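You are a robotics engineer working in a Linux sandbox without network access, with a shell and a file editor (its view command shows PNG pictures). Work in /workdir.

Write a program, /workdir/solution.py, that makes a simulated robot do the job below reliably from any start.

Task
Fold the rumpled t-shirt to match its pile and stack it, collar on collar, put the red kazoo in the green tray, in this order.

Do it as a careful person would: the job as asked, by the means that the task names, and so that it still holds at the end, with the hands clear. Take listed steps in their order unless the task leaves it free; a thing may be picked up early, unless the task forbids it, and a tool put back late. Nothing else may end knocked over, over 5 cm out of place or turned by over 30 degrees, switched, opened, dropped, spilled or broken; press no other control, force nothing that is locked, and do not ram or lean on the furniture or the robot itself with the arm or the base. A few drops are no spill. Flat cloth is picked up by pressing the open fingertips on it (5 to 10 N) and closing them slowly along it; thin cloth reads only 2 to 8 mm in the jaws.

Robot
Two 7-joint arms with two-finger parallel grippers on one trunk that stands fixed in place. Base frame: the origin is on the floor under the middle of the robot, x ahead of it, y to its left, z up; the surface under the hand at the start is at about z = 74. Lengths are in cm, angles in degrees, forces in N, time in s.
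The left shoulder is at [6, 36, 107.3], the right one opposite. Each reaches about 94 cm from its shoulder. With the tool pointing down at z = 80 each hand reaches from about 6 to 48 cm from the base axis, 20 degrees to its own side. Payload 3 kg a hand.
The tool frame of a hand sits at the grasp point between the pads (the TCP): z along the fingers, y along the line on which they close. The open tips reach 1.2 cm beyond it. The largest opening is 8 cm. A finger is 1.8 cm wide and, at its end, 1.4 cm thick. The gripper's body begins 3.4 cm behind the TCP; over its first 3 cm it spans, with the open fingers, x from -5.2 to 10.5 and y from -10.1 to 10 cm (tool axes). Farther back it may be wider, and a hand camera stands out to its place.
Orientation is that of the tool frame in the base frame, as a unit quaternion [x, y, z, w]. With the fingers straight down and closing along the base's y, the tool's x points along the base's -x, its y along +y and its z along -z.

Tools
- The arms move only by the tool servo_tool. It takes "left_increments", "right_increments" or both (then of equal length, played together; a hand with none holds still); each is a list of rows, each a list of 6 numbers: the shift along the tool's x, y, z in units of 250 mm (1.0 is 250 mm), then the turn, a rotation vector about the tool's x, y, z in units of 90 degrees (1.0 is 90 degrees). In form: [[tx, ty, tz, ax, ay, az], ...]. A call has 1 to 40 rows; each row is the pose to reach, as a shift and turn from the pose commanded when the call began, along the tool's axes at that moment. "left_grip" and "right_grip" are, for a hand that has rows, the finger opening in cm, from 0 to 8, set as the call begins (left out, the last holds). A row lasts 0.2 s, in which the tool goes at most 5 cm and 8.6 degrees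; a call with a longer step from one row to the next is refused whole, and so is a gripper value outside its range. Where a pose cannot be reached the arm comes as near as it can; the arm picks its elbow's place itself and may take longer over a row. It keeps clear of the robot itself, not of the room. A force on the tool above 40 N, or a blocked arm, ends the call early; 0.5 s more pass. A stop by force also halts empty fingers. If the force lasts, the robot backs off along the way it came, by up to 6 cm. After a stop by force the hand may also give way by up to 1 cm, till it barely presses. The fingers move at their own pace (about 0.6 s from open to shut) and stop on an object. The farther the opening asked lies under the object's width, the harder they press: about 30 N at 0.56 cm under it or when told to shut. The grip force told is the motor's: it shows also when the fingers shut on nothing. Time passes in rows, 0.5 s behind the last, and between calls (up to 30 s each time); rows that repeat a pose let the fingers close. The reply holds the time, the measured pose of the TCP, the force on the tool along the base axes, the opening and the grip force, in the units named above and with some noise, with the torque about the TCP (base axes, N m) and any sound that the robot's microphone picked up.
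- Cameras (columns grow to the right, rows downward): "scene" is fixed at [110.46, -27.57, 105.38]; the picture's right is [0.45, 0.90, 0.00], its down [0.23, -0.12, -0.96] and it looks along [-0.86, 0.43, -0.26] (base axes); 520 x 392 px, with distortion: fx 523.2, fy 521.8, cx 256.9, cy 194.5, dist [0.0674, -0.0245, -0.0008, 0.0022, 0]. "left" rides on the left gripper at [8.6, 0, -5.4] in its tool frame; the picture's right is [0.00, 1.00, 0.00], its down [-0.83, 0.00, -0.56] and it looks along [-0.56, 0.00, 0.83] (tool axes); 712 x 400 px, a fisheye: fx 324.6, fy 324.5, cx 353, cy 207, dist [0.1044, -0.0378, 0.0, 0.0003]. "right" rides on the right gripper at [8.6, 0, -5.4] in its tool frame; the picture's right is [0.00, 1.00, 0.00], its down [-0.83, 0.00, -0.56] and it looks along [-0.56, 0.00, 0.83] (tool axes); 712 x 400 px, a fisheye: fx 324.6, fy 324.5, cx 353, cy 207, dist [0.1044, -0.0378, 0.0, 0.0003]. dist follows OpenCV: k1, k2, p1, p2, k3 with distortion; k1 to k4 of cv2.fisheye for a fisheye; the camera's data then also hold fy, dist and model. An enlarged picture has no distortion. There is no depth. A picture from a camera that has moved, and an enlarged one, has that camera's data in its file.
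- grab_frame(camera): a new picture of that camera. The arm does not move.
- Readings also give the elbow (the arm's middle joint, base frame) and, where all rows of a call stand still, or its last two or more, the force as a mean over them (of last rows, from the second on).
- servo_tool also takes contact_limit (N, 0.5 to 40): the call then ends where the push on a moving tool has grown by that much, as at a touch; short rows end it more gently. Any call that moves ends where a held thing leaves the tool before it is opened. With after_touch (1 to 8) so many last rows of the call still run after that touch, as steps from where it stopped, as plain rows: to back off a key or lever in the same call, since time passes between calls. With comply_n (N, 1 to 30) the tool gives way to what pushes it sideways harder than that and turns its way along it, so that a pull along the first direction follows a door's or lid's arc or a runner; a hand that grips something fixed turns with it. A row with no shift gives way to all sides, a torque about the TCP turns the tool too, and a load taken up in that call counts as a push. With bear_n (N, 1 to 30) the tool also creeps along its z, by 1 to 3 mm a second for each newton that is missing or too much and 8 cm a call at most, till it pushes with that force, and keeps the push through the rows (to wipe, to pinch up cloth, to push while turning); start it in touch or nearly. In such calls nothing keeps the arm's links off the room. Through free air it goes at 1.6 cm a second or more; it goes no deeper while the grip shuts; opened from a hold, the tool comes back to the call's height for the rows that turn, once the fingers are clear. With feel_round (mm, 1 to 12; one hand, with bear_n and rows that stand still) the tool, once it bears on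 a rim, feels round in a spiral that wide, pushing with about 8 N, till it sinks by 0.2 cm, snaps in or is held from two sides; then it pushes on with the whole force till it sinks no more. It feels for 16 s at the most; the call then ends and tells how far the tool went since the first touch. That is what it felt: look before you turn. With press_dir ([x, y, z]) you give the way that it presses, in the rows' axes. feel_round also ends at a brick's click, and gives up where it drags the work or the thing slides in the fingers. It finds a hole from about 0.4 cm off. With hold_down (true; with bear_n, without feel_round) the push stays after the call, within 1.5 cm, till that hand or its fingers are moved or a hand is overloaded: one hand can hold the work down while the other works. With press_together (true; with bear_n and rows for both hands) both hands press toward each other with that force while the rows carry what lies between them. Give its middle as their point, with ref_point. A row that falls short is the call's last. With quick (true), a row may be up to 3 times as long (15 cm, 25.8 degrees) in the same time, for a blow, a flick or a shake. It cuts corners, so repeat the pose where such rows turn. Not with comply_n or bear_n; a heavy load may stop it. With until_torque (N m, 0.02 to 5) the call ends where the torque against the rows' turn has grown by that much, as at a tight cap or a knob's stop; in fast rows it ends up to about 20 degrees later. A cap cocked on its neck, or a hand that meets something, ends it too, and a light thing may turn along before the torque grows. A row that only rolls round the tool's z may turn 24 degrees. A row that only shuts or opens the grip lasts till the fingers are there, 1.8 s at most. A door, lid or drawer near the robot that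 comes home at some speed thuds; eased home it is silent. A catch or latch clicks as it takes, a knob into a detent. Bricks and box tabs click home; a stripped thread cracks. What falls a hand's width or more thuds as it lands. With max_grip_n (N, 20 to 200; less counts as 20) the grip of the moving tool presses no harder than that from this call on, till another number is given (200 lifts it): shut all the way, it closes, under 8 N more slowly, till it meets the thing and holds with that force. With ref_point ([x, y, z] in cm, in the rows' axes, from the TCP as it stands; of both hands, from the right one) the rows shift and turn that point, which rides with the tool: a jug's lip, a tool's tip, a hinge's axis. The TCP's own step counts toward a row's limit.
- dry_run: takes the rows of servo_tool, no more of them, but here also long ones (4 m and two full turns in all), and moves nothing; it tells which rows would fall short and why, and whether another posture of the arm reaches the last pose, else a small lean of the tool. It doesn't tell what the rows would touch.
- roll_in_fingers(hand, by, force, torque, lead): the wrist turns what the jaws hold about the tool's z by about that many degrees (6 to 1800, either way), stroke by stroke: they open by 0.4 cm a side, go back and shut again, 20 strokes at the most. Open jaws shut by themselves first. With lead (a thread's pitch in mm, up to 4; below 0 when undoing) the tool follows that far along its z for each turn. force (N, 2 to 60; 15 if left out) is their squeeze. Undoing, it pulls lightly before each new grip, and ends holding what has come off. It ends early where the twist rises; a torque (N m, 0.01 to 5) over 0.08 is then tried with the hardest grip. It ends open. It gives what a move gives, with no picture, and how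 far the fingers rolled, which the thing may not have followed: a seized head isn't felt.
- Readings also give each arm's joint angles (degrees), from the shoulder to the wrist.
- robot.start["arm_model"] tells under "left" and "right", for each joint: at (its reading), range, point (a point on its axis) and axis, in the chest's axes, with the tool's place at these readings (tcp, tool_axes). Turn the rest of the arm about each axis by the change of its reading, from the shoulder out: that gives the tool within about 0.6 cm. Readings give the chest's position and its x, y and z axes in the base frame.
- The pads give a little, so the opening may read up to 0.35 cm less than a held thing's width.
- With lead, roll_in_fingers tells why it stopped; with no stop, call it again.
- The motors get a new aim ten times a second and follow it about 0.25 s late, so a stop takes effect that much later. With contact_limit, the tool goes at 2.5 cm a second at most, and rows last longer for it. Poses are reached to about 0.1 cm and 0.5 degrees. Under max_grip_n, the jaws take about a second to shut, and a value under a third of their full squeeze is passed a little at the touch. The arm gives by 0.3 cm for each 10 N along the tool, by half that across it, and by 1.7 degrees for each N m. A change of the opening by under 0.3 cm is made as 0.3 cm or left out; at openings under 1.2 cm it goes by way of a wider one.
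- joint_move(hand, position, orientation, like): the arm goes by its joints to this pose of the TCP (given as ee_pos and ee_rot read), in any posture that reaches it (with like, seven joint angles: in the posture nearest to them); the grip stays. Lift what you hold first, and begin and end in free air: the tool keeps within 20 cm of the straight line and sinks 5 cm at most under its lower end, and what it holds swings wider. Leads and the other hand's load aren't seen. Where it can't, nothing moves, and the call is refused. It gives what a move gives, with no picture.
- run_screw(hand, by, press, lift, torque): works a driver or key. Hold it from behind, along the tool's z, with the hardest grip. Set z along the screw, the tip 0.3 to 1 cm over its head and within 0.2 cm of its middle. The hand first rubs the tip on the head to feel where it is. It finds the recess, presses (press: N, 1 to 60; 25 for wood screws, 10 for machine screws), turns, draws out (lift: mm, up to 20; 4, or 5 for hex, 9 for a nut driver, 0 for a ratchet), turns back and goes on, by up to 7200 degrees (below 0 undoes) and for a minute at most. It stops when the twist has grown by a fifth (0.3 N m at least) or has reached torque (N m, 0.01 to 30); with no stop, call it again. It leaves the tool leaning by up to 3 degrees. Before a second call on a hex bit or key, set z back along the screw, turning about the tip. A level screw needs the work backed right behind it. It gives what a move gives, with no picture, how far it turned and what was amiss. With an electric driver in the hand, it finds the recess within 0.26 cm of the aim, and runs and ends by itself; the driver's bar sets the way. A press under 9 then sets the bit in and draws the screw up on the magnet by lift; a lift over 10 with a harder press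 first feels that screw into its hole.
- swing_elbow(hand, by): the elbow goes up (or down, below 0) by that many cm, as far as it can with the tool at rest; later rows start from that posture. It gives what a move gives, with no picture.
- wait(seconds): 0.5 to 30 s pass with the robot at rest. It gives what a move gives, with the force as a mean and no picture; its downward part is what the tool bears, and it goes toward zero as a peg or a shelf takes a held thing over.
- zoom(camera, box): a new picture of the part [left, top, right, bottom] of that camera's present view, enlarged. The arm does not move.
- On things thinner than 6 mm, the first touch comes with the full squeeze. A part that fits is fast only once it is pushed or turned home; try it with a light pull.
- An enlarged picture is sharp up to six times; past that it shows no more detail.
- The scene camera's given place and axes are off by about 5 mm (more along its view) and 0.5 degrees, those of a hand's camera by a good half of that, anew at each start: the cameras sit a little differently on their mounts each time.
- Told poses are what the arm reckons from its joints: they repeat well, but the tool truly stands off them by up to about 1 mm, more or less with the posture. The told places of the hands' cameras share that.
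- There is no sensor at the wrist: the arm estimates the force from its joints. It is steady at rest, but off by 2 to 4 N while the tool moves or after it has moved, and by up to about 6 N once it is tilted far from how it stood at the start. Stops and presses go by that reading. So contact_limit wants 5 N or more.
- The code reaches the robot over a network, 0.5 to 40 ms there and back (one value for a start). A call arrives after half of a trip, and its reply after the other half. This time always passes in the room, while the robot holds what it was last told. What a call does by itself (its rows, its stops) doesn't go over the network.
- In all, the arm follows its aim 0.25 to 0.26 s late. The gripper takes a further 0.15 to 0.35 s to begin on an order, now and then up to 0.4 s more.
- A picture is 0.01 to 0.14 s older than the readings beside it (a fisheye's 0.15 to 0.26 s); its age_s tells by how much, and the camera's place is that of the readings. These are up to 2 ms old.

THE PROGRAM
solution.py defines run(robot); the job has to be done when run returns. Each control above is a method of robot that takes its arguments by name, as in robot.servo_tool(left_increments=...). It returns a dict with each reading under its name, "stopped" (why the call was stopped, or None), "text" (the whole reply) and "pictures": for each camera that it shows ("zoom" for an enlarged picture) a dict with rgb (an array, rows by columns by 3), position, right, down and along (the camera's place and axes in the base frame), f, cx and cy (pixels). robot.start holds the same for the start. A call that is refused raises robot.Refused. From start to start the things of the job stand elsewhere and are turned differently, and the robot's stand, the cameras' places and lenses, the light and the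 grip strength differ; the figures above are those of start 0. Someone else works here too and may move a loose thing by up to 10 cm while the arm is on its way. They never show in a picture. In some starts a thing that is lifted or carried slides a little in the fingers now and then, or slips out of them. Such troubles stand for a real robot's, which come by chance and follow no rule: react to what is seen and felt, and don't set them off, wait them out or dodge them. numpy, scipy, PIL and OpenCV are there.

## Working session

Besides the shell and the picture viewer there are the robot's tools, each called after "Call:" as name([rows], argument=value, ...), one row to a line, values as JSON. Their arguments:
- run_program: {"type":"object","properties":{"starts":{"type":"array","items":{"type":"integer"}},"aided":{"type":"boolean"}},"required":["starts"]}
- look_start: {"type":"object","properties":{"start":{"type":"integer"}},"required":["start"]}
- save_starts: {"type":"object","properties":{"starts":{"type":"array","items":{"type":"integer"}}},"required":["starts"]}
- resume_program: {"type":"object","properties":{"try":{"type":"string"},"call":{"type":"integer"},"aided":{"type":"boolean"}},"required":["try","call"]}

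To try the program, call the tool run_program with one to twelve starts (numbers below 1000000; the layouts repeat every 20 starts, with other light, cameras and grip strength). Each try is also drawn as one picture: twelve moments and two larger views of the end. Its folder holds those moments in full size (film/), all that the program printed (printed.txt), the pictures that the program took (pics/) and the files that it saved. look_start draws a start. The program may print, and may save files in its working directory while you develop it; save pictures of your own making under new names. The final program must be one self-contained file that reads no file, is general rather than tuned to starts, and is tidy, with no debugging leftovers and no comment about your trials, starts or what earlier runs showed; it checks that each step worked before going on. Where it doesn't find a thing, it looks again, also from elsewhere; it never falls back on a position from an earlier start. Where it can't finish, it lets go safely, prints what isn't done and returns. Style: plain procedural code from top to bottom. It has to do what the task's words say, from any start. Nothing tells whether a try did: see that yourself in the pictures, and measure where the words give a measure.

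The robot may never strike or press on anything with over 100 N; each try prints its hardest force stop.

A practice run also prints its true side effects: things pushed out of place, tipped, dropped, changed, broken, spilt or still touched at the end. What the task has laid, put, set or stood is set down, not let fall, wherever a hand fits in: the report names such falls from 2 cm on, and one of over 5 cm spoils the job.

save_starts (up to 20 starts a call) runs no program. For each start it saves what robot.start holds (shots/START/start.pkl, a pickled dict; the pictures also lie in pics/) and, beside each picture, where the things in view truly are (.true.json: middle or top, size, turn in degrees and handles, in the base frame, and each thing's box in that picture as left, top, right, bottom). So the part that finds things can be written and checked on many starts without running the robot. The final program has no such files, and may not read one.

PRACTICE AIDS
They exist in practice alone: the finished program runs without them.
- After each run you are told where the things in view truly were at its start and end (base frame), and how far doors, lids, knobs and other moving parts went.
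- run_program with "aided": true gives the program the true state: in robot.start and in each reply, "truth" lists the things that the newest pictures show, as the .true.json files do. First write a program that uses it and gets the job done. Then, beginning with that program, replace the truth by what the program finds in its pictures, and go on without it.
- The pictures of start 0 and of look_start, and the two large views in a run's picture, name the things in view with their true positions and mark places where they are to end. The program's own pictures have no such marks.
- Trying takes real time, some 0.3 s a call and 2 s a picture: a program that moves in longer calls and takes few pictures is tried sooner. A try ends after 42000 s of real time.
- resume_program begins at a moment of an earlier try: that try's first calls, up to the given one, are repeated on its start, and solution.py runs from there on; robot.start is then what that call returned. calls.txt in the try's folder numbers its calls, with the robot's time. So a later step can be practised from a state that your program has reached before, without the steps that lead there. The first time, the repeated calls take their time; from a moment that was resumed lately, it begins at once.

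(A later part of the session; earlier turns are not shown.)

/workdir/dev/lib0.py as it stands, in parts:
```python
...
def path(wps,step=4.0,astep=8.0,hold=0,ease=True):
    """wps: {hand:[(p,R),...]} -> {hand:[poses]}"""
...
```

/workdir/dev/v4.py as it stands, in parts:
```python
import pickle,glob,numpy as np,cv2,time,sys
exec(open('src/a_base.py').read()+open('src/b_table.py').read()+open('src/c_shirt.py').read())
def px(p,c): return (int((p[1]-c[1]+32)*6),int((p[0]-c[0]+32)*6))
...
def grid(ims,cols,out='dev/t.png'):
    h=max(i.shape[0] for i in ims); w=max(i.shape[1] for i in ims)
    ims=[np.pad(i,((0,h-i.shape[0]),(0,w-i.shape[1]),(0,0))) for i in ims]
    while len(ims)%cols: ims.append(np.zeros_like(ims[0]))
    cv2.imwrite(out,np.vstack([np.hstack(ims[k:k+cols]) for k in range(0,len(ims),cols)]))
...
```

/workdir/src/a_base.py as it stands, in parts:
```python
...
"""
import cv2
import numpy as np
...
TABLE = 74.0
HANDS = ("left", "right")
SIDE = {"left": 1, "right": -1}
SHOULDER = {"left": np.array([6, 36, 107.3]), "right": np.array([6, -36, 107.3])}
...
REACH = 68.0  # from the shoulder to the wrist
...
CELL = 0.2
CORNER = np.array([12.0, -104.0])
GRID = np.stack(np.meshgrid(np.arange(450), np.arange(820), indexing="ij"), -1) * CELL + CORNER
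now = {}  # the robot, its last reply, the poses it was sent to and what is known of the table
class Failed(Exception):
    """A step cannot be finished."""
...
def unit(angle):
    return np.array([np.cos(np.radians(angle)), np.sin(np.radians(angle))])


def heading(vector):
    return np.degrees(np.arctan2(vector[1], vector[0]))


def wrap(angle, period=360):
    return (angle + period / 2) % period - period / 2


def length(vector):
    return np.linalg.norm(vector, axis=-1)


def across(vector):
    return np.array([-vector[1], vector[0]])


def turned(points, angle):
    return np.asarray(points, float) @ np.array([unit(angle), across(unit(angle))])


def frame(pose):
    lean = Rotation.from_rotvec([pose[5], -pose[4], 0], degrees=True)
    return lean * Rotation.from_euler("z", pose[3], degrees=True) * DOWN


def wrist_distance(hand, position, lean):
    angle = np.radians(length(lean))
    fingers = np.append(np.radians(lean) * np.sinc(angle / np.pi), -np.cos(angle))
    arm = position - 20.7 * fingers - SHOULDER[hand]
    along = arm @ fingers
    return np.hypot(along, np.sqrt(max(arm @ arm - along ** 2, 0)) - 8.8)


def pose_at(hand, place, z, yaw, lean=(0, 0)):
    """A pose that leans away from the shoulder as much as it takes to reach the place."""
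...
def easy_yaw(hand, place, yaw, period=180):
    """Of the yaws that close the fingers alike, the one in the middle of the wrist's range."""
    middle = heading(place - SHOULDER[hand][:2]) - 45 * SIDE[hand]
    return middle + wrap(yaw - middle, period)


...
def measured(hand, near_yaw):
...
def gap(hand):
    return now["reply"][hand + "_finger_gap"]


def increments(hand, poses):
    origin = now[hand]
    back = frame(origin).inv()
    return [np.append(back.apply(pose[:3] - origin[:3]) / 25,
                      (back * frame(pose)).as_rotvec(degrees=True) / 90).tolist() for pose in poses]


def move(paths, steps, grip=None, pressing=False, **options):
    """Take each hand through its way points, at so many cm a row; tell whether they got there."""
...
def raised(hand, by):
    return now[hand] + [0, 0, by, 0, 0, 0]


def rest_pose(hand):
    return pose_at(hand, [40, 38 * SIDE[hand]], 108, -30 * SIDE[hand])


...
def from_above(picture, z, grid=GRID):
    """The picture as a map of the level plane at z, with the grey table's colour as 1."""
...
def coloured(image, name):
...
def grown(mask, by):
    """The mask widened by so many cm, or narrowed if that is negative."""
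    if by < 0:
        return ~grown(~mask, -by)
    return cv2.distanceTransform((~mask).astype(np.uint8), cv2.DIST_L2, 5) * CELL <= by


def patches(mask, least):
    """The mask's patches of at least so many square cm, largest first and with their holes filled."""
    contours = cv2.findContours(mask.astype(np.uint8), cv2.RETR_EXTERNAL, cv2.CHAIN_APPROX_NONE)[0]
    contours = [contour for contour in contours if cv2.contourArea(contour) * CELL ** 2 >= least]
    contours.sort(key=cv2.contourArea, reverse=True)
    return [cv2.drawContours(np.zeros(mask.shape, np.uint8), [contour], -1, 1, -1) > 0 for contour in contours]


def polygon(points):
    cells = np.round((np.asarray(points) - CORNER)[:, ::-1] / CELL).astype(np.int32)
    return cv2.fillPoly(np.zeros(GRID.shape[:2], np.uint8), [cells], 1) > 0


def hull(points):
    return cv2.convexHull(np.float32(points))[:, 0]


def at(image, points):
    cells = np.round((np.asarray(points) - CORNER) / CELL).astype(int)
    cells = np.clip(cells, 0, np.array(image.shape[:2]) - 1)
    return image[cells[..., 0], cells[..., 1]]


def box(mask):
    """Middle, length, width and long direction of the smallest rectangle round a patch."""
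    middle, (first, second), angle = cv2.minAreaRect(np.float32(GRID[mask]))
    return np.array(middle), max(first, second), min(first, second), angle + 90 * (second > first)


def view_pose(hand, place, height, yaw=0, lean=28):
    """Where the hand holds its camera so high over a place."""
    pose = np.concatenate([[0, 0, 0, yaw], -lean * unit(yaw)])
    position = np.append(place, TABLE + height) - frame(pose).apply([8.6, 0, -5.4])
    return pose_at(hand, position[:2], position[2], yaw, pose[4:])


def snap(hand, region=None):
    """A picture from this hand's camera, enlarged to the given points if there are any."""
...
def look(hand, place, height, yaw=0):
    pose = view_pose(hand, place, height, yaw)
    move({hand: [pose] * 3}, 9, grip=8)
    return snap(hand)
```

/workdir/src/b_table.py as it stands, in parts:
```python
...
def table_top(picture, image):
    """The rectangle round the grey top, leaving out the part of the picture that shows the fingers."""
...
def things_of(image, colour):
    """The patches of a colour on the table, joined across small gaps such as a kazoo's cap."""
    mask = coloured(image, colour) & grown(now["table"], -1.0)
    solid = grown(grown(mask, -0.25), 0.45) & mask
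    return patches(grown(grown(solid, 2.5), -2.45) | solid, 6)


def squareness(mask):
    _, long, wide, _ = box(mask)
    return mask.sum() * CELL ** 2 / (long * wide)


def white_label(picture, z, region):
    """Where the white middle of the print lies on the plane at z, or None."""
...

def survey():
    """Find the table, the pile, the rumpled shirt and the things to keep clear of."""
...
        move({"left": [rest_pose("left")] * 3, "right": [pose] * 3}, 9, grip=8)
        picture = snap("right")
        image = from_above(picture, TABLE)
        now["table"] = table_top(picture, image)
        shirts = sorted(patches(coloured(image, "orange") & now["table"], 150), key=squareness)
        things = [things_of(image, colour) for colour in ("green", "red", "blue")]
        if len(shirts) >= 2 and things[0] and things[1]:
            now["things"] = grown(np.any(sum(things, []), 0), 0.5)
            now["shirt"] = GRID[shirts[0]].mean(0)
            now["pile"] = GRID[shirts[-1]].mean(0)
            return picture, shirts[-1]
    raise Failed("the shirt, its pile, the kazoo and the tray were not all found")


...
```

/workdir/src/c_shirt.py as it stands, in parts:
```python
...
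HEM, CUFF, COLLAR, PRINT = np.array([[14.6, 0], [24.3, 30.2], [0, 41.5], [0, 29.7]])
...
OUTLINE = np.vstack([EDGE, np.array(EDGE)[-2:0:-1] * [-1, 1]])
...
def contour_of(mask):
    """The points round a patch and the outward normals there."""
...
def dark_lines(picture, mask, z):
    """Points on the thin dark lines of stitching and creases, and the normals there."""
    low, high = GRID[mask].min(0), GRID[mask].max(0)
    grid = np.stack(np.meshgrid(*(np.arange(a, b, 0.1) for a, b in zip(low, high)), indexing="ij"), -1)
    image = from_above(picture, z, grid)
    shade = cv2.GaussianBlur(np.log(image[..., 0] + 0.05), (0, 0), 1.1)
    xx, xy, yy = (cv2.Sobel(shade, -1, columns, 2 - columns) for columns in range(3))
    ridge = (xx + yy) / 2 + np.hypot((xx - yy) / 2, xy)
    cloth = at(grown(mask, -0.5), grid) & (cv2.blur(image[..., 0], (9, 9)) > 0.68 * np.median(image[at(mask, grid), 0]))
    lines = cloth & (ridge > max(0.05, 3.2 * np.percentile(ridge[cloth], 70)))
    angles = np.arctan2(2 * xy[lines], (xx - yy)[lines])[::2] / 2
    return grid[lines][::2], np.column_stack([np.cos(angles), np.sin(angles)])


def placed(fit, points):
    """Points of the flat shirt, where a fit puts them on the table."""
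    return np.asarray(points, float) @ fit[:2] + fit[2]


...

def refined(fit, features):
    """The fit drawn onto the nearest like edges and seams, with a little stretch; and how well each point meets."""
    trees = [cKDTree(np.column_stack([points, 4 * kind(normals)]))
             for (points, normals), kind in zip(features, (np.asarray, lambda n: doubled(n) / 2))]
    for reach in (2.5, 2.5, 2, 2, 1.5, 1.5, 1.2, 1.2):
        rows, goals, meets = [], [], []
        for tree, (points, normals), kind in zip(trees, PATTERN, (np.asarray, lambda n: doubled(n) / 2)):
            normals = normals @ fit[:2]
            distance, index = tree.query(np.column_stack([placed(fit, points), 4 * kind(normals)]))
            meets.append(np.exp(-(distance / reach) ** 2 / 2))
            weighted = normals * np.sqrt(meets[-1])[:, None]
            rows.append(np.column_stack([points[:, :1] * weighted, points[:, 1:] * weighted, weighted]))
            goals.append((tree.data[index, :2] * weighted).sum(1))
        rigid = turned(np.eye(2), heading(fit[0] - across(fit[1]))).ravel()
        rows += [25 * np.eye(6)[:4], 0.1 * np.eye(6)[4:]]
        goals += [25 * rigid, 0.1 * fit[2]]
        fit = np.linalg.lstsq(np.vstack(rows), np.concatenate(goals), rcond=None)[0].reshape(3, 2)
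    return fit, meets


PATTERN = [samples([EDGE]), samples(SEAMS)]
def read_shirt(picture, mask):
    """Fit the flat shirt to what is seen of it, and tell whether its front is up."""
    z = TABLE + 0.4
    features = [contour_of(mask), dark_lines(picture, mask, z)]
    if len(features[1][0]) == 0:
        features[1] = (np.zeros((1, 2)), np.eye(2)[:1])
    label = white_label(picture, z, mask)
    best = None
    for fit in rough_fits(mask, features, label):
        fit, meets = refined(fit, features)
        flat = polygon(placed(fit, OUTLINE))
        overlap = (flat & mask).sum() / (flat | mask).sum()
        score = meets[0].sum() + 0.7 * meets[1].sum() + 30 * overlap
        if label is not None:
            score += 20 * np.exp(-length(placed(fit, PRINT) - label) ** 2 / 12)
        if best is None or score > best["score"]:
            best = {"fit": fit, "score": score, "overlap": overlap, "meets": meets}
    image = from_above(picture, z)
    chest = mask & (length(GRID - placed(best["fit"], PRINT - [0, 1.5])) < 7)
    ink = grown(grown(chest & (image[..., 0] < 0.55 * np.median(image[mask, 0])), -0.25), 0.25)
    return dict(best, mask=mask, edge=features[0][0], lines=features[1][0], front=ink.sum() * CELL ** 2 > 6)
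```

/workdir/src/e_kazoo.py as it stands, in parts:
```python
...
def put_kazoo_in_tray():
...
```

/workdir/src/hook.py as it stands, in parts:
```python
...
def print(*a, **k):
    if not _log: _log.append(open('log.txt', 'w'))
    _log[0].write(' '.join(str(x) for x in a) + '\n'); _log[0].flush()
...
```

View /workdir/dev/t.png

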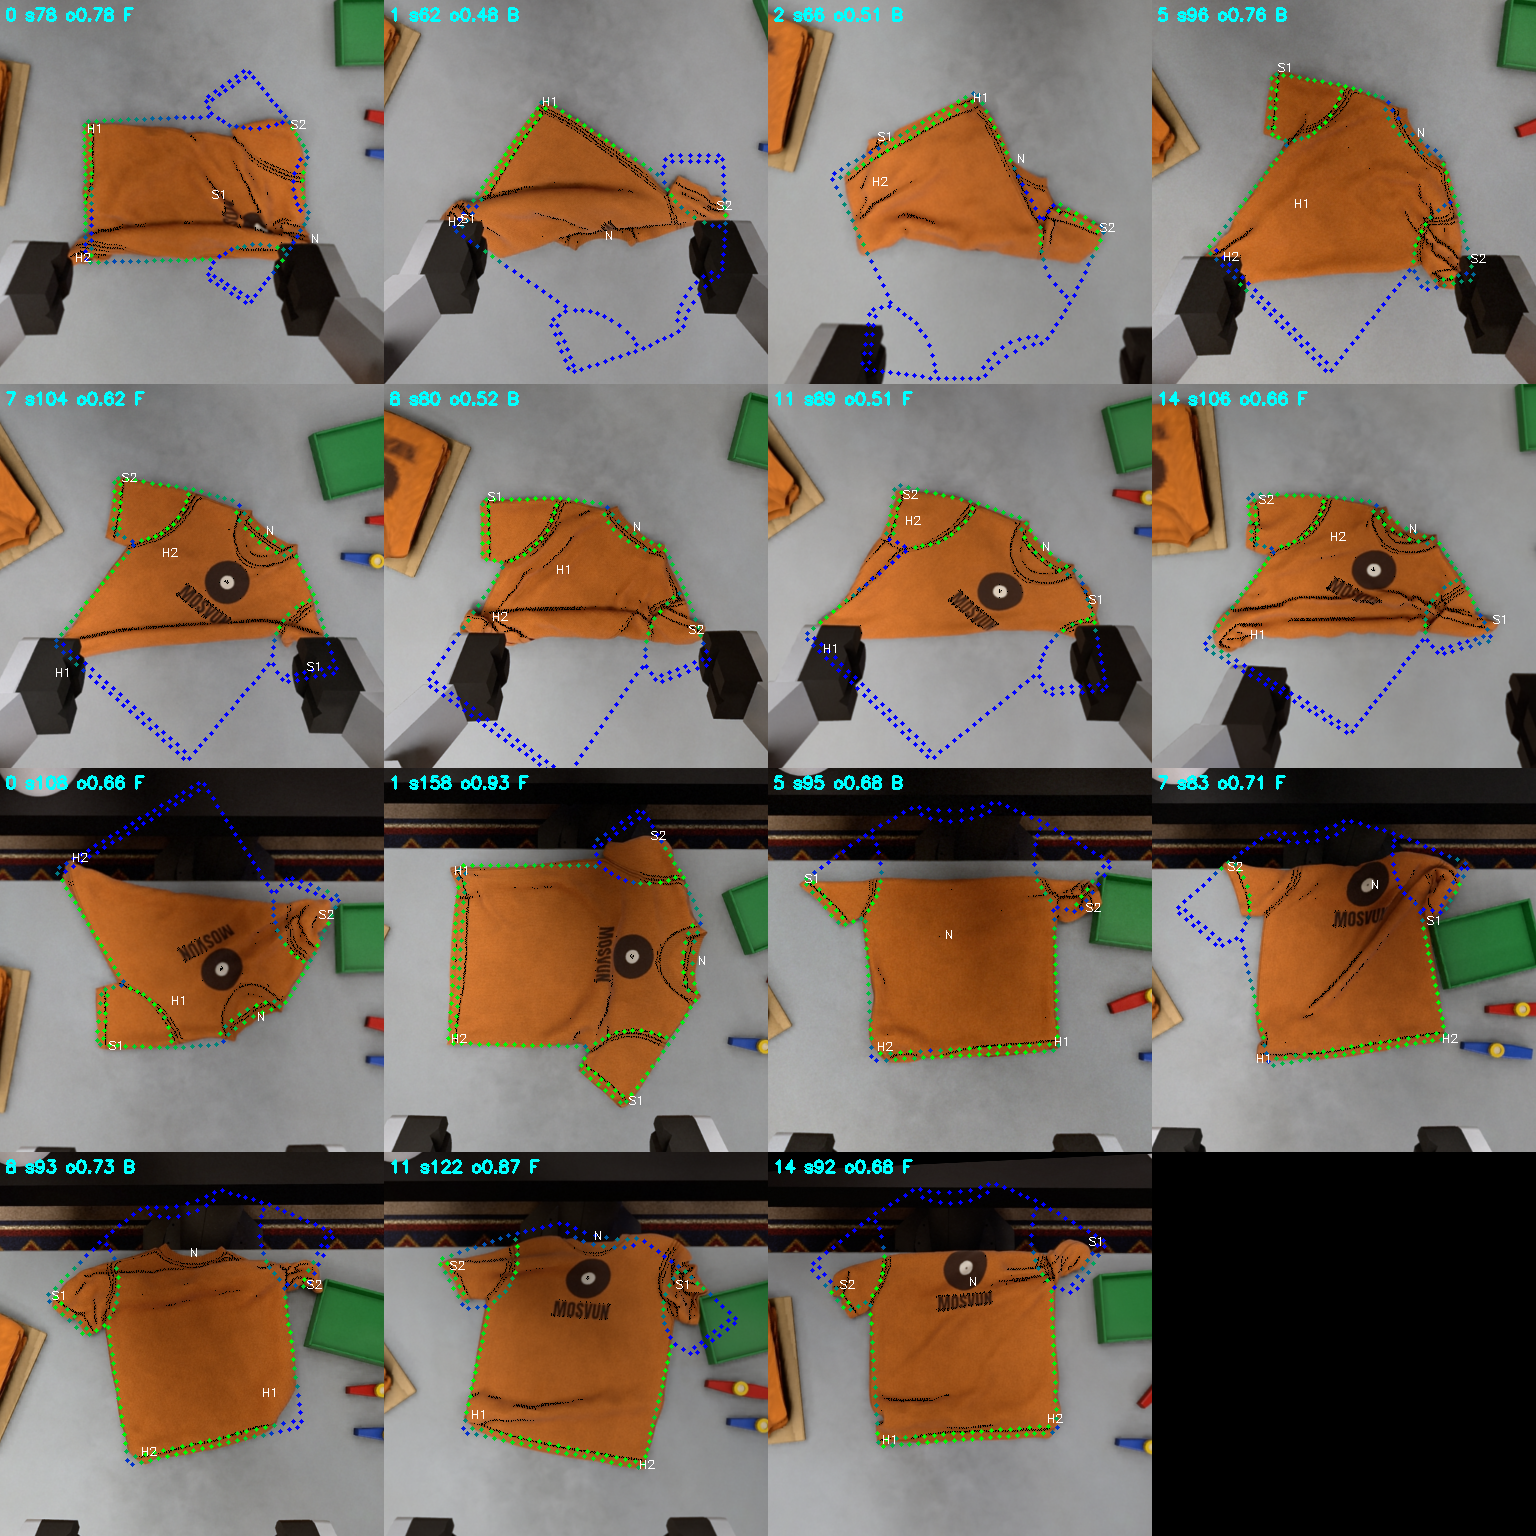

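```bash
cd /workdir/src; python3 - <<'E'
s=open('b_table.py').read()
a=s.index('def survey(')
s=s[:a]+'''def read_print(picture, z, region):
    """The print's middle and the direction from its lettering up to the collar, or None."""
    label = white_label(picture, z, region)
    if label is None:
        return None
    image = from_above(picture, z)[..., 0]
    ring = (abs(length(GRID - label) - 6.1) < 1.9) & grown(region, -0.8)
    ink = np.maximum(0.86 * np.percentile(image[ring], 70) - image, 0)
    offsets, weights = GRID[ring] - label, ink[ring]
    toward = max(range(0, 360, 5), key=lambda a: weights[abs(turned(offsets, -a)[:, 0] - 4.7) < 1.4].sum())
    for _ in range(3):
        local = turned(GRID - label, -toward)
        text = (abs(local[..., 0] - 4.9) < 2.2) & (abs(local[..., 1]) < 6) & (length(local) > 4.0) & region
        if ink[text].sum() <= 0:
            return None
        spread = np.cov(local[text].T, aweights=ink[text])
        toward -= np.degrees(np.arctan2(2 * spread[0, 1], spread[1, 1] - spread[0, 0])) / 2
    return label, wrap(toward + 180)


def survey():
    """Find the table, the pile, the rumpled shirt and the things to keep clear of."""
    for place in ([47, -15], [54, -34], [47, 4], [60, -20]):
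        pose = view_pose("right", place, 62, lean=22)
        move({"left": [rest_pose("left")] * 3, "right": [pose] * 3}, 9, grip=8)
        picture = snap("right")
        image = from_above(picture, TABLE)
        now["table"] = table_top(picture, image)
        shirts = sorted(patches(coloured(image, "orange") & now["table"], 150), key=squareness)
        things = [things_of(image, colour) for colour in ("green", "red", "blue")]
        if len(shirts) >= 2 and things[0] and things[1]:
            now["things"] = grown(np.any(sum(things, []), 0), 0.3)
            now["shirt"] = GRID[shirts[0]].mean(0)
            return picture, shirts[-1]
    raise Failed("the shirt, its pile, the kazoo and the tray were not all found")


def pile_height(first, second, region):
    """The height at which two pictures agree on the place of the top shirt's print, or None."""
    spots = [white_label(picture, TABLE, region) for picture in (first, second)]
    if spots[0] is None or spots[1] is None:
        return None
    slopes = [(spot - picture["position"][:2]) / (picture["position"][2] - TABLE)
              for spot, picture in zip(spots, (first, second))]
    change = slopes[0] - slopes[1]
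    return TABLE + (spots[0] - spots[1]) @ change / (change @ change)


def rectangle(middle, angle, long, wide):
    return middle + turned(np.array([[1, 1], [1, -1], [-1, -1], [-1, 1]]) * [long / 2, wide / 2], angle)


def read_pile(picture, top, near):
    """Note the top shirt's place, size and collar direction, and the room that is left on the table."""
    mask = coloured(from_above(picture, top - 1), "orange") & now["table"]
    found = [patch for patch in patches(grown(grown(mask, -0.6), 0.6), 250) if squareness(patch) > 0.85]
    if not found:
        return False
    patch = min(found, key=lambda patch: length(GRID[patch].mean(0) - near))
    middle, long, wide, angle = box(patch)
    printed = read_print(picture, top, patch)
    if printed is None or length(middle - near) > 14:
        return False
    angle = printed[1] + wrap(angle - printed[1], 90)
    now["pile"] = {"middle": middle, "angle": angle, "long": long, "wide": wide, "top": top, "label": printed[0]}
    now["board"] = polygon(rectangle(middle, angle, long + 3, wide + 3))
    for name, free in (("room", ~(now["board"] | now["things"])), ("inside", now["table"])):
        ins, outs = (cv2.distanceTransform(side.astype(np.uint8), cv2.DIST_L2, 5) for side in (free, ~free))
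        now[name] = (ins - outs) * CELL
    return True


def find_pile(overview, patch):
    near = GRID[patch].mean(0)
    for shift, height in (([0, 0], 38), ([-3, -4], 44), ([4, -2], 34)):
        picture = look("right", near + shift, height)
        top = pile_height(overview, picture, grown(patch, 3))
        if top is not None and TABLE + 1 < top < TABLE + 12 and read_pile(picture, top, near):
            return
    raise Failed("the pile could not be measured")
'''
open('b_table.py','w').write(s)

s=open('c_shirt.py').read()
s=s.replace('def refined(fit, features):','def refined(fit, features, pattern):').replace('zip(trees, PATTERN, (np','zip(trees, pattern, (np').replace('refined(fit, features)\n','refined(fit, features, PATTERN)\n')
s=s.replace('''    return dict(best, mask=mask, edge=features[0][0], lines=features[1][0], front=ink.sum() * CELL ** 2 > 6)
''','''    return dict(best, mask=mask, features=features, front=ink.sum() * CELL ** 2 > 6)
''')
s=s.replace('''    features = [contour_of(mask), dark_lines(picture, mask, z)]
    if len(features[1][0]) == 0:
        features[1] = (np.zeros((1, 2)), np.eye(2)[:1])
''','''    features = [contour_of(mask), dark_lines(picture, mask, z)]
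''')
s=s.replace('''    return grid[lines][::2], np.column_stack([np.cos(angles), np.sin(angles)])
''','''    if len(angles) == 0:
        return CORNER[None], np.eye(2)[:1]
    return grid[lines][::2], np.column_stack([np.cos(angles), np.sin(angles)])
''')
s+='''

def shirt_mask(picture, near):
    """The orange patch near a place, apart from what the pile covers in this picture."""
    pile, eye = now["pile"], picture["position"]
    foot = rectangle(pile["middle"], pile["angle"], pile["long"] + 2, pile["wide"] + 2)
    top = eye[:2] + (foot - eye[:2]) * (eye[2] - TABLE) / (eye[2] - pile["top"])
    mask = coloured(from_above(picture, TABLE + 0.4), "orange") & grown(now["table"], 3)
    mask = grown(grown(mask & ~polygon(hull(np.vstack([foot, top]))), -0.3), 0.3)
    found = patches(grown(grown(mask, 0.5), -0.5) | mask, 25)
    if not found:
        return None
    return max(found, key=lambda patch: patch.sum() / (1 + (length(GRID[patch].mean(0) - near) / 20) ** 2))


def see_shirt(size=31, height=62):
    """Look down on the whole shirt with the right hand, with the left one out of the way."""
    best = None
    elsewhere = [[48, -15], [56, -40], [48, 10], [68, -15]]
    for _ in range(5):
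        near = np.array(now["shirt"], float)
        pose = view_pose("right", near, height, lean=22)
        paths = {"left": rest_pose("left"), "right": pose}
        move({hand: [raised(hand, max(0, TABLE + 16 - now[hand][2]))] + [goal] * 3 for hand, goal in paths.items()},
             9, grip=8)
        picture = snap("right", rectangle(near, 0, 2 * size, 2 * size))
        mask = shirt_mask(picture, near)
        if mask is None:
            now["shirt"], size, height = (elsewhere or [near]).pop(0), 40, 62
            continue
        best = picture, mask
        low, high = GRID[mask].min(0), GRID[mask].max(0)
        now["shirt"] = (low + high) / 2
        if (abs(np.array([low, high]) - near) < [min(size, 0.47 * height) - 1, size - 1]).all() or size > 33:
            break
        size, height = max(size + 2, 31), 62
    if best is None:
        raise Failed("the shirt was not found")
    return best
'''
open('c_shirt.py','w').write(s)
E
cat > d_cloth.py <<'E'


# ---------------------------------------------------------------- handling cloth

BODY = np.array([[x, y, -3.4] for x in np.linspace(-5.2, 10.5, 5) for y in np.linspace(-10.1, 10.1, 5)])


def clearance(pose, on_pile):
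    """How far the gripper's body stays over the table and what stands on it."""
    points = pose[:3] + frame(pose).apply(BODY)
    floor = TABLE + 2.7 * at(grown(now["things"], 1.5), points[:, :2])
    if not on_pile:
        floor = np.where(at(now["board"], points[:, :2]), now["pile"]["top"], floor)
    return (points[:, 2] - floor).min()


def pinch_poses(hand, place, yaw, turn=0, z=TABLE + 1.3, freedom=90):
    """Poses for a pinch with both fingertips level, best first; the wrist can go on by the turn."""
    middle = heading(place - SHOULDER[hand][:2]) - 45 * SIDE[hand]
    found = []
    for offset in [angle for angle in (0, 15, -15, 30, -30, 50, -50, 70, -70, 90) if abs(angle) <= freedom]:
        for flip in (0, 180):
            spin = middle + wrap(yaw + offset + flip - middle)
            strain = max(abs(spin - middle), abs(spin + turn - middle))
            for lean in (0, 10, -10, 20, -20, 30, -30):
                pose = np.concatenate([place, [z + 0.004 * abs(lean), spin], lean * unit(spin)])
                if strain < 150 and wrist_distance(hand, pose[:3], pose[4:]) < REACH + 1.5:
                    found.append((abs(offset) + 0.7 * abs(lean) + 0.1 * strain + 0.4 * max(strain - 110, 0), pose))
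    found.sort(key=lambda item: item[0])
    return list(islice((pose for _, pose in found if clearance(pose, z > TABLE + 4) > 0.4), 3))


def reachable(paths):
    orders = {hand + "_increments": increments(hand, path) for hand, path in paths.items()}
    return "short" not in now["robot"].dry_run(**orders)["text"]


def approach(hand, pose):
    above = pose_at(hand, pose[:2], pose[2] + 13, pose[3], pose[4:])
    return [above] + [pose + [0, 0, height, 0, 0, 0] for height in (3.2, 1.0, 0)]


def choose(options, then=None):
    """The best pinch pose for each hand with which the arms get there, and on along a given way."""
    for poses in sorted(product(*(enumerate(poses) for poses in options.values())),
                        key=lambda pairs: sum(rank for rank, _ in pairs))[:6]:
        poses = dict(zip(options, (pose for _, pose in poses)))
        onward = then(poses) if then else {hand: [] for hand in poses}
        if reachable({hand: approach(hand, pose)[::3] + onward[hand] for hand, pose in poses.items()}):
            return poses
    return None


def holding(hand):
    return 0.1 < gap(hand) < 2.5


def pinch(poses, width=4.0, thick=False):
    """Press the open fingertips on the cloth, close them and lift a little; tell whether all hold."""
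    paths = {hand: approach(hand, pose) for hand, pose in poses.items()}
    arrived = move({hand: path + path[-1:] for hand, path in paths.items()}, [9, 4.8, 2.2, 0.5, 1],
                   grip=width, pressing=True)
    if not arrived and any(now[hand][2] > pose[2] + 4 for hand, pose in poses.items()):
        return False
    if thick:
        move({hand: [now[hand]] * 3 for hand in poses}, 1, bear_n=8)
    elif arrived:
        force = {hand: now["reply"][hand + "_ft_force"][2] for hand in poses}
        if not all(4 < value < 16 for value in force.values()):
            move({hand: [raised(hand, np.clip((value - 8) * 0.03, -0.2, 0.6))] for hand, value in force.items()},
                 1, pressing=True)
    move({hand: [now[hand], raised(hand, 0.5), raised(hand, 1.5)] for hand in poses}, [1, 0.25, 0.5], grip=0)
    return all(holding(hand) for hand in poses)


def let_go(strokes, width=3.0):
    """Open, stroke the pinched tuft flat and rise."""
    move({hand: [now[hand]] + [now[hand] + [*stroke, height, 0, 0, 0] for height in (0, 5)]
          for hand, stroke in strokes.items()}, [1, 2, 2.5], grip=width)


def put_down():
    """Lay down whatever the hands still hold, clear of the other things, and let go."""
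    held = [hand for hand in HANDS if holding(hand)]
    high = [hand for hand in held if now[hand][2] > TABLE + 10]
    if len(high) == 1:
        hand, other = high[0], HANDS[high[0] == "left"]
        move({other: [raised(other, max(0, TABLE + 20 - now[other][2])), rest_pose(other)]}, 8, grip=4)
        _, origin, angle = best_place([0], rectangle(0, 0, 36, 20), [(hand, [-16, 0]), (hand, [16, 0])])
        yaw = easy_yaw(hand, origin, now[hand][3], 360)
        move({hand: [pose_at(hand, origin + [16, 0], TABLE + 48, yaw), pose_at(hand, origin - [16, 0], TABLE + 4, yaw)]}, 4.8)
        now["shirt"] = origin
    elif high:
        move({hand: [pose_at(hand, now[hand][:2], max(TABLE + 4, floor_at(now[hand][:2]) + 4), now[hand][3])]
              for hand in high}, 4.8)
    if held:
        let_go({hand: [0, 0] for hand in held}, 5)


def floor_at(place):
    return now["pile"]["top"] if at(grown(now["board"], 10), place) else TABLE


def best_place(angles, cloth, stops, swept=None, in_air=()):
    """Where and how turned cloth lies clear on the table, with the hands' stops in reach: cost, origin, angle."""
    origins = GRID[50:380:7, 200:640:7].reshape(-1, 2)
    best = (np.inf,)
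    for angle in angles:
        spots = origins[:, None] + turned(cloth, angle)
        cost = (2 * np.maximum(4.5 - at(now["room"], spots).min(1), 0) ** 2
                + 1.5 * np.maximum(2.5 - at(now["inside"], spots).min(1), 0) ** 2)
        if swept is not None:
            cost += np.maximum(3 - at(now["room"], origins[:, None] + turned(swept, angle)).min(1), 0) ** 2
        for weight, points in ((0.5, stops), (0.08, in_air)):
            for hand, point in points:
                distance = length(origins + turned(point, angle) - SHOULDER[hand][:2])
                cost += weight * (np.maximum(distance - 74, 0) ** 2 + 2 * np.maximum(30 - distance, 0) ** 2)
                cost += 0.0005 * (distance - 52) ** 2
        cost += 0.002 * (angle - np.mean(angles)) ** 2
        if cost.min() < best[0]:
            best = (cost.min(), origins[cost.argmin()], angle)
    return best


def tip_near(edge, place, outward, within=7):
    """The most outstanding point of an outline near a place, or None."""
    close = edge[length(edge - place) < within]
    if len(close) == 0:
        return None
    return close[np.argmax((close - place) @ outward - 0.3 * length(close - place))]


def inset(mask, tip, by):
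    """The point so far from a tip toward the cloth behind it."""
    cloth = GRID[mask]
    return tip + by * unit(heading(cloth[length(cloth - tip) < 4].mean(0) - tip))


def workable(mask):
    """The part of the shirt on which the fingers can come down."""
    free = mask & (now["room"] > 2.5) & (now["inside"] > 0.8)
    return (patches(free, 10) or [mask])[0]


def corners_of(shirt, side):
    """The hem corner and the cuff's tip of one side: where to pinch each, and how far it lies from its place."""
    mask = workable(shirt["mask"])
    edge = contour_of(mask)[0]
    found = []
    for corner, outward in ((HEM, [0.7, -0.7]), (CUFF, [1, 0.1])):
        place = placed(shirt["fit"], corner * [side, 1])
        tip = tip_near(edge, place, np.multiply(outward, [side, 1]) @ shirt["fit"][:2], 11)
        found.append((None, 99) if tip is None else (inset(mask, tip, 2.1), length(tip - place)))
    return found


# ---------------------------------------------------------------- spreading the shirt

def pair_poses(middle, angle, half, z, yaws):
    return {hand: pose_at(hand, middle + turned([0, SIDE[hand] * half], angle), z, yaws[hand] + angle)
            for hand in HANDS}


def pair_of(places):
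    """Middle, turn from the y axis and half length of the line between the hands' places."""
    line = places["left"][:2] - places["right"][:2]
    return (places["left"][:2] + places["right"][:2]) / 2, wrap(heading(line) - 90), length(line) / 2


def plan_lay(cloth, stops, half, sides):
    """Plan to lay cloth given across and along the line between the hands, trailing to one of the sides."""
    depth = cloth[:, 0].max()
    plans = []
    for side in sides:
        flip = [side, 1]
        ends = [(hand, [0, SIDE[hand] * half]) for hand in HANDS]
        starts = [(hand, [side * (depth + 6), SIDE[hand] * half]) for hand in HANDS]
        cost, middle, angle = best_place(range(-40, 41, 8), cloth * flip,
                                         ends + [(hand, np.multiply(point, flip)) for hand, point in stops],
                                         (cloth + [6, 0]) * flip, starts)
        plans.append((cost, {"middle": middle, "angle": angle, "side": side, "depth": depth, "half": half,
                             "centre": middle + turned([side * depth / 2, 0], angle)}))
    return min(plans, key=lambda item: item[0])[1]


def lay_out(plan, longest):
    """Lift the shirt by both hands till it hangs free, stretch it gently and draw it out flat on the table."""
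    middle, angle, half = pair_of(now)
    yaws = {hand: now[hand][3] - angle for hand in HANDS}
    trail = plan["side"] * unit(plan["angle"])
    top = TABLE + plan["depth"] + 6
    run = plan["depth"] + 14
    while run > 20:
        poses = pair_poses(plan["middle"] + run * trail, plan["angle"], longest / 2, top, yaws)
        if all(length(pose[4:]) < 32 and length(pose[:2] - SHOULDER[hand][:2]) > 26 and pose[0] > 24
               for hand, pose in poses.items()):
            break
        run -= 1
    start = plan["middle"] + run * trail
    half = min(half, longest / 2 - 3) - 0.5
    way = [pair_poses(middle + (start - middle) * part, angle + (plan["angle"] - angle) * turn, half, z, yaws)
           for part, turn, z in ((0, 0, TABLE + 9), (0.3, 0.5, top - 16), (0.7, 1, top), (1, 1, top))]
    if not move({hand: [poses[hand] for poses in way] for hand in HANDS}, [3, 6, 6, 4]):
        return False
    taut = pair_poses(start, plan["angle"], longest / 2, top, yaws)
    move({hand: [pose] for hand, pose in taut.items()}, 0.5, contact_limit=5)
    if not all(holding(hand) for hand in HANDS):
        return False
    half = pair_of(now)[2] - 1.3
    last = min(half, plan["half"] + 1)
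    way = [pair_poses(plan["middle"] + back * trail, plan["angle"], span, z, yaws)
           for back, span, z in ((run, half, top - 1), (7, half, TABLE + 7.5), (0, last, TABLE + 2.8))]
    now["shirt"] = plan["centre"]
    if not move({hand: [poses[hand] for poses in way] for hand in HANDS}, [1, 4.8, 3]):
        return False
    let_go({hand: -3 * trail for hand in HANDS}, 3.5)
    return True


def loose_tip(shirt, spent):
    """Where to pinch a tip of the shirt that is sharp, far out and has stitching near it."""
    mask = workable(shirt["mask"])
    cloth = GRID[mask]
    tips = hull(cloth)
    lines, body = cKDTree(shirt["features"][1][0]), cKDTree(cloth)
    sharp = 1 - body.query_ball_point(tips, 4, return_length=True) * CELL ** 2 / 25
    score = 2 * sharp + length(tips - cloth.mean(0)) / 20 - 0.25 * np.minimum(lines.query(tips)[0], 4)
    for side in (1, -1):
        score += 0.7 * np.exp(-length(tips - placed(shirt["fit"], HEM * [side, 1])) ** 2 / 10)
    for place in spent:
        score -= 2 * np.exp(-length(tips - place) ** 2 / 50)
    for tip in tips[np.argsort(-score)]:
        place = inset(mask, tip, 1.9)
        yield place, heading(place - tip) - 90


def hang_and_spread(shirt, spent):
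    """Hang the shirt from one tip, take the point that hangs lowest as well, and lay it out between the two."""
    for place, yaw in islice(loose_tip(shirt, spent), 0, 12, 2):
        poses = choose({"right": pinch_poses("right", place, yaw)})
        if poses:
            break
    else:
        return False
    spent.append(place)
    if not pinch(poses):
        return False
    spent.clear()
    line = np.array([[x, y] for x in (-18, -9, 0, 9) for y in (-7, 7)] + [[-23, 0], [21, 0]])
    _, middle, angle = best_place(range(-60, -19, 8), line, [("left", [-20, 0]), ("left", [-4, 0]), ("right", [21, 0])])
    along = unit(angle)
    yaw = easy_yaw("right", middle, angle)
    turn = yaw - now["right"][3]
    start = middle - 23 * along
    way = [raised("right", 6), pose_at("right", (place + middle) / 2, TABLE + 30, yaw - turn / 2),
           pose_at("right", start + 4 * along, TABLE + 54, yaw), pose_at("right", start, TABLE + 54, yaw),
           pose_at("right", start, TABLE + 51, yaw), pose_at("right", middle + 21 * along, TABLE + 8, yaw)]
    now["shirt"] = middle
    if not move({"right": way}, [3, 8, 8, 2, 1.5, 4.8]) or not holding("right"):
        return False
    view = view_pose("left", middle - 17 * along + [0, 4], 38, -30, lean=22)
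    move({"left": [view] * 3}, 9, grip=8)
    mask = shirt_mask(snap("left"), middle - 10 * along)
    if mask is None:
        return False
    mask = workable(mask)
    edge = contour_of(mask)[0]
    place = inset(mask, edge[np.argmax(length(edge - now["right"][:2]) * ((edge - now["right"][:2]) @ along < 0))], 2.1)
    _, angle, half = pair_of({"left": place, "right": now["right"]})
    poses = choose({"left": pinch_poses("left", place, angle + 90, -angle)})
    if not poses or not pinch(poses):
        return False
    half = min(half + 3, 21)
    cloth = np.array([[x, k * (half + 3 - 0.4 * x)] for x in (0, 10, 20, 30) for k in (-1, 0, 1)])
    plan = plan_lay(cloth, [(hand, [22, 0]) for hand in HANDS], half, (1, -1))
    laid = lay_out(plan, 52)
    spent.append(now["right"][:2])
    return laid


def spread_by_side(shirt, side):
    """Take the shirt by one side's hem corner and cuff, and lay it flat on its front."""
    (hem, _), (cuff, _) = corners_of(shirt, side)
    sleeve_hand = "left" if (cuff - hem) @ unit(heading(hem + cuff - [12, 0]) / 2 + 90) > 0 else "right"
    hem_hand = HANDS[sleeve_hand == "left"]
    places = {sleeve_hand: cuff, hem_hand: hem}
    middle, angle, _ = pair_of(places)
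    held = np.array([HEM + [-1.5, 1.5], CUFF - [2.1, 0.2]])
    along = unit(heading(held[1] - held[0]))
    axes = np.array([across(along), along * SIDE[sleeve_hand]]).T
    cloth = (np.vstack([OUTLINE, PATTERN[0][0][::3]]) - held.mean(0)) @ axes
    others = (held * [-1, 1] - held.mean(0)) @ axes
    trailing = np.sign((placed(shirt["fit"], [0, 20]) - middle) @ unit(angle)) * (-1 if shirt["front"] else 1)
    plan = plan_lay(cloth, zip((hem_hand, sleeve_hand), others), length(held[1] - held[0]) / 2, [trailing])
    poses = choose({hand: pinch_poses(hand, place, angle + 90, plan["angle"] - angle) for hand, place in places.items()})
    return bool(poses) and pinch(poses) and lay_out(plan, 38)


def flat_enough(shirt):
    """Whether the shirt lies open on its front, with all four corners out."""
    misses = [miss for side in (1, -1) for _, miss in corners_of(shirt, side)]
    edge = shirt["features"][0][0]
    flat = polygon(placed(shirt["fit"], OUTLINE))
    middle = polygon(placed(shirt["fit"], [[-10, 1.5], [10, 1.5], [10, 38], [-10, 38]]))
    print("  flat?", np.round(misses, 1), "overlap %.2f" % shirt["overlap"], "front", shirt["front"], "score %.0f" % shirt["score"],
          "missing %.0f" % ((middle & ~shirt["mask"]).sum() * CELL ** 2), "out", (~at(grown(flat, 3), edge)).sum())
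    return (not shirt["front"] and shirt["overlap"] > 0.88 and max(misses) < 4.5
            and (middle & ~shirt["mask"]).sum() * CELL ** 2 < 6 and at(grown(flat, 3), edge).all())


def spread(passes):
    """Work on the shirt until it lies flat on its front."""
    spent, vain, before = [], 0, 0
    for count in range(passes + 1):
        shirt = read_shirt(*see_shirt())
        if flat_enough(shirt):
            return shirt
        if count == passes:
            break
        misses = {side: [miss for _, miss in corners_of(shirt, side)] for side in (1, -1)}
        side = min(misses, key=lambda side: misses[side][0] + 0.6 * misses[side][1])
        vain = vain + 1 if shirt["overlap"] < before + 0.03 else 0
        before = shirt["overlap"]
        if shirt["score"] > 58 and shirt["overlap"] > 0.42 and misses[side][0] < 7 and misses[side][1] < 10 and vain < 2:
            done = spread_by_side(shirt, side)
        else:
            done, vain, before = hang_and_spread(shirt, spent), 0, 0
        if not done:
            put_down()
    raise Failed("the shirt could not be spread flat")
E
cat > d_fold.py <<'E'


# ---------------------------------------------------------------- folding

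def mirrored(point, origin, normal):
    return point - 2 * ((point - origin) @ normal) * normal


def carry_over(poses, goals, low):
    """For each hand the arch from its pinch to its goal, which it reaches at the height low."""
    paths = {}
    for hand, pose in poses.items():
        shift = goals[hand] - pose[:2]
        peak = 0.4 * length(shift)
        paths[hand] = [pose_at(hand, pose[:2] + part * shift, max(pose[2] + rise * peak, low + lift), pose[3], (1 - part) * pose[4:])
                       for part, rise, lift in ((0.2, 0.55, 0.5), (0.5, 1, 1.2), (0.8, 0.55, 0.8), (1, 0, 0))]
    return paths


def fold_side(shirt, side, crease):
    """Fold one side and its sleeve over the line through two points, the first at the hem."""
    (hem, _), (cuff, _) = corners_of(shirt, side)
    if hem is None or cuff is None:
        return False
    inward = across(unit(heading(crease[1] - crease[0])))
    inward *= np.sign((crease[0] - cuff) @ inward)
    hem = hem - 0.5 * inward
    places = dict(zip(HANDS, sorted([hem, cuff], key=lambda place: -place[1])))
    goals = {hand: mirrored(place, crease[0], inward) - OVER * inward for hand, place in places.items()}
    options = {hand: pinch_poses(hand, place, heading(inward) + 90, freedom=50) for hand, place in places.items()}
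    poses = choose(options, lambda poses: carry_over(poses, goals, TABLE + 2.7))
    print("  side", side, "places", places, "goals", goals, "crease", crease.round(1).tolist())
    if not poses or not pinch(poses, 3.2) or not move(carry_over(poses, goals, TABLE + 2.7), 2.5):
        return False
    let_go({hand: 3 * inward for hand in HANDS}, 2.4)
    return True


OVER = 1.5


def in_shirt(fit, points):
    return (points - fit[2]) @ np.linalg.inv(fit[:2])


def crease_seen(fit, edge, side):
    """How far out the outline runs on a folded side, at the hem and at the shoulder."""
    u, v = in_shirt(fit, edge).T
    chosen = (side * u > 4) & (v > 4) & (v < 35)
    return np.polyval(np.polyfit(v[chosen], side * u[chosen], 1), [0, 40])


def fold_sides(shirt):
    """Fold both sides in to the pile's width, a little narrower at the hem so that it stays hidden."""
    half = now["pile"]["wide"] / 2 + np.array([-0.8, 0.3])
    first = 1 if shirt["fit"][0, 0] < 0 else -1
    if not fold_side(shirt, first, placed(shirt["fit"], np.column_stack([first * half, [0, 40]]))):
        return None
    picture, mask = see_shirt(28, 58)
    features = [contour_of(mask), dark_lines(picture, mask, TABLE + 0.4)]
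    pattern = [(points[first * points[:, 0] < 4], normals[first * points[:, 0] < 4]) for points, normals in PATTERN]
    fit = shirt["fit"]
    for _ in range(2):
        fit = refined(fit, features, pattern)[0]
    seen = crease_seen(fit, features[0][0], first)
    print("  first crease", seen.round(1), "wanted", half.round(1), "moved", (placed(fit, [0, 20]) - placed(shirt["fit"], [0, 20])).round(1))
    half = half - np.clip(0.5 * (seen - half), -1, 1)
    if not fold_side({"fit": fit, "mask": mask}, -first, placed(fit, np.column_stack([-first * half, [0, 40]]))):
        return None
    return heading(fit[1])


def measure(mask, toward):
    """Middle, length, width and direction of the rectangle round a patch, the direction being near a given one."""
    _, _, _, angle = box(mask)
    angle = toward + wrap(angle - toward, 90)
    local = turned(GRID[mask], -angle)
    low, high = np.percentile(local, [0.3, 99.7], axis=0)
    return turned((low + high) / 2, angle), *(high - low), angle


def strip_axis(mask, toward):
    """The middle of the strip's hem, its direction and length, and its sides at places along it."""
    angle = toward
    for _ in range(2):
        v, u = turned(GRID[mask], -angle).T
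        start, end = np.percentile(v, [0.5, 99.8])
        stations = np.linspace(start + 2.5, end - 5, 12)
        sides = np.array([[u[abs(v - s) < 1].min(), u[abs(v - s) < 1].max()] for s in stations])
        slope, offset = np.polyfit(stations, sides.mean(1), 1)
        hem = turned([start, offset + slope * start], angle)
        angle += np.degrees(np.arctan(slope))
    return hem, angle, end - start, sides - (offset + slope * stations)[:, None]


def fold_in_half(toward):
    """Fold the hem up over the back, to the pile's length."""
    _, mask = see_shirt(27, 58)
    hem, angle, long, sides = strip_axis(mask, toward)
    print("  strip", hem.round(1), round(angle, 1), round(long, 1), sides.round(1).T.tolist())
    up = unit(angle)
    crease = hem + (long - now["pile"]["long"]) * up
    variant = now["id"] % 3
    poses = None
    if variant == 2:
        for k in (1, -1):
            places = {hand: hem + 1.3 * up + k * SIDE[hand] * 7 * across(up) for hand in HANDS}
            goals = {hand: mirrored(place, crease, up) - HALF_OVER * up for hand, place in places.items()}
            options = {hand: pinch_poses(hand, place, angle + 90, freedom=0) for hand, place in places.items()}
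            poses = choose(options, lambda poses: carry_over(poses, goals, TABLE + 3.4))
            if poses:
                break
        width = 4
    if not poses:
        variant = now["id"] % 3 % 2
        place = hem + (1.4, 2.0)[variant] * up
        width = (4, 7)[variant]
        goal = mirrored(place, crease, up) - (HALF_OVER, HALF_OVER - 0.5)[variant] * up
        for hand in ("right", "left"):
            goals = {hand: goal}
            poses = choose({hand: pinch_poses(hand, place, angle + (90, 0)[variant], freedom=0)},
                           lambda poses: carry_over(poses, goals, TABLE + 3.4))
            if poses:
                break
    print("  half variant", variant, goals)
    if not poses or not pinch(poses, width) or not move(carry_over(poses, goals, TABLE + 3.4), 3):
        return None
    let_go({hand: 3 * up for hand in poses}, (3, 6, 3)[variant])
    now["shirt"] = crease + 11 * up
    return angle


HALF_OVER = 3.0


# ---------------------------------------------------------------- stacking

def carry_to_pile(edge, toward, goal, angle, floor, flip):
    """Pinch the middle of the fold, let the shirt hang and lay it on the pile with its fold at the goal."""
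    pile = now["pile"]
    up, out = unit(toward), unit(angle)
    place = edge + GRIP_IN * up
    end = goal + GRIP_IN * out
    hang = pile["long"] - 2
    top = pile["top"] + hang + 5

    def way(poses):
        pose = poses["right"]
        yaw = easy_yaw("right", end, pose[3] + angle - toward + 180 * flip, 360)
        return {"right": [
            pose_at("right", place + 5 * up, floor + 16, pose[3]),
            pose_at("right", place + 8 * up, top, pose[3]),
            pose_at("right", end + (hang + 2) * out, top, yaw),
            pose_at("right", end + (hang + 2) * out, top - 3.5, yaw),
            pose_at("right", end + (0.62 * hang + 1) * out, pile["top"] + 0.62 * hang + 2, yaw, 14 * out),
            pose_at("right", end + 3 * out, pile["top"] + 5, yaw, 26 * out),
            pose_at("right", end, pile["top"] + 3.3, yaw, 26 * out)]}

    poses = choose({"right": pinch_poses("right", place, toward + 90, z=floor + 2.8, freedom=0)}, way)
    print("  carry", poses and [p.round(1).tolist() for p in way(poses)["right"]])
    if not poses or not pinch(poses, 5, thick=True) or not move(way(poses), [3, 3, 3.5, 1, 3, 3, 1.5]):
        return False
    let_go({"right": -1.5 * out}, 3.5)
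    return True


GRIP_IN = 1.8


def stack(toward):
    """Turn the folded shirt over onto the pile, and set it again if it does not lie true."""
    pile = now["pile"]
    read_pile(look("right", pile["middle"], 38), pile["top"], pile["middle"])
    pile = now["pile"]
    picture, _ = see_shirt(19, 44)
    mask = patches(coloured(from_above(picture, TABLE + 1), "orange") & (length(GRID - now["shirt"]) < 20) & ~now["board"], 100)[0]
    middle, long, wide, angle = measure(mask, toward)
    print("  packet", middle.round(1), round(long, 1), round(wide, 1), round(angle, 1), "fill %.2f" % (mask.sum() * CELL ** 2 / long / wide))
    out = unit(pile["angle"])
    goal, aim = pile["middle"] - long / 2 * out, pile["angle"]
    if not carry_to_pile(middle - long / 2 * unit(angle), angle, goal, aim, TABLE, True):
        return False
    for attempt in range(2):
        move({"right": [raised("right", 10)]}, 5)
        move({"right": [view_pose("right", pile["middle"], 42)] * 3}, 9, grip=8)
        picture = snap("right", rectangle(pile["middle"], 0, 44, 44))
        region = patches(coloured(from_above(picture, pile["top"] + 0.5), "orange") & now["table"], 100)[0]
        printed = read_print(picture, pile["top"] + 1.8, region)
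        print("  on pile", printed, "pile", pile, "union", measure(region, pile["angle"]))
        if printed is None or attempt:
            break
        centre = printed[0] + (COLLAR[1] - PRINT[1] - long / 2) * unit(printed[1])
        edge = centre - long / 2 * unit(printed[1])
        print("  error", turned(centre - pile["middle"], -pile["angle"]).round(1), wrap(printed[1] - pile["angle"]))
        if length(centre - pile["middle"]) < 1 and abs(wrap(printed[1] - pile["angle"])) < 4:
            break
        if not carry_to_pile(edge, printed[1], goal - 0.7 * (centre - pile["middle"]), aim, pile["top"], False):
            return False
    return True
E
cat > f_run.py <<'E'


def run(robot):
    now.update(robot=robot, reply=robot.start)
    now.update({hand: measured(hand, 0) for hand in HANDS})
    try:
        find_pile(*survey())
        print(now["pile"])
        shirt = spread(4)
        toward = fold_sides(shirt)
        if toward is not None:
            toward = fold_in_half(toward)
        if toward is None or not stack(toward):
            print("FOLD FAILED")
            put_down()
            see_shirt()
    except Failed as error:
        print("FAILED", error)
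    move({"right": [raised("right", 8), rest_pose("right")]}, 9)
    put_kazoo_in_tray()
    move({"left": [rest_pose("left")]}, 9)
    print("end")
E
sed -i 's/^import cv2$/from itertools import islice, product\n\nimport cv2/' a_base.py
cat > mk.sh <<'E'
#!/bin/bash
cd /workdir/src; cat a_base.py b_table.py c_shirt.py d_cloth.py d_fold.py e_kazoo.py f_run.py $1 > ../solution.py
E
chmod +x mk.sh; ./mk.sh hook.py; python3 -c "import ast;ast.parse(open('../solution.py').read())"
```

```text
(no output)
```

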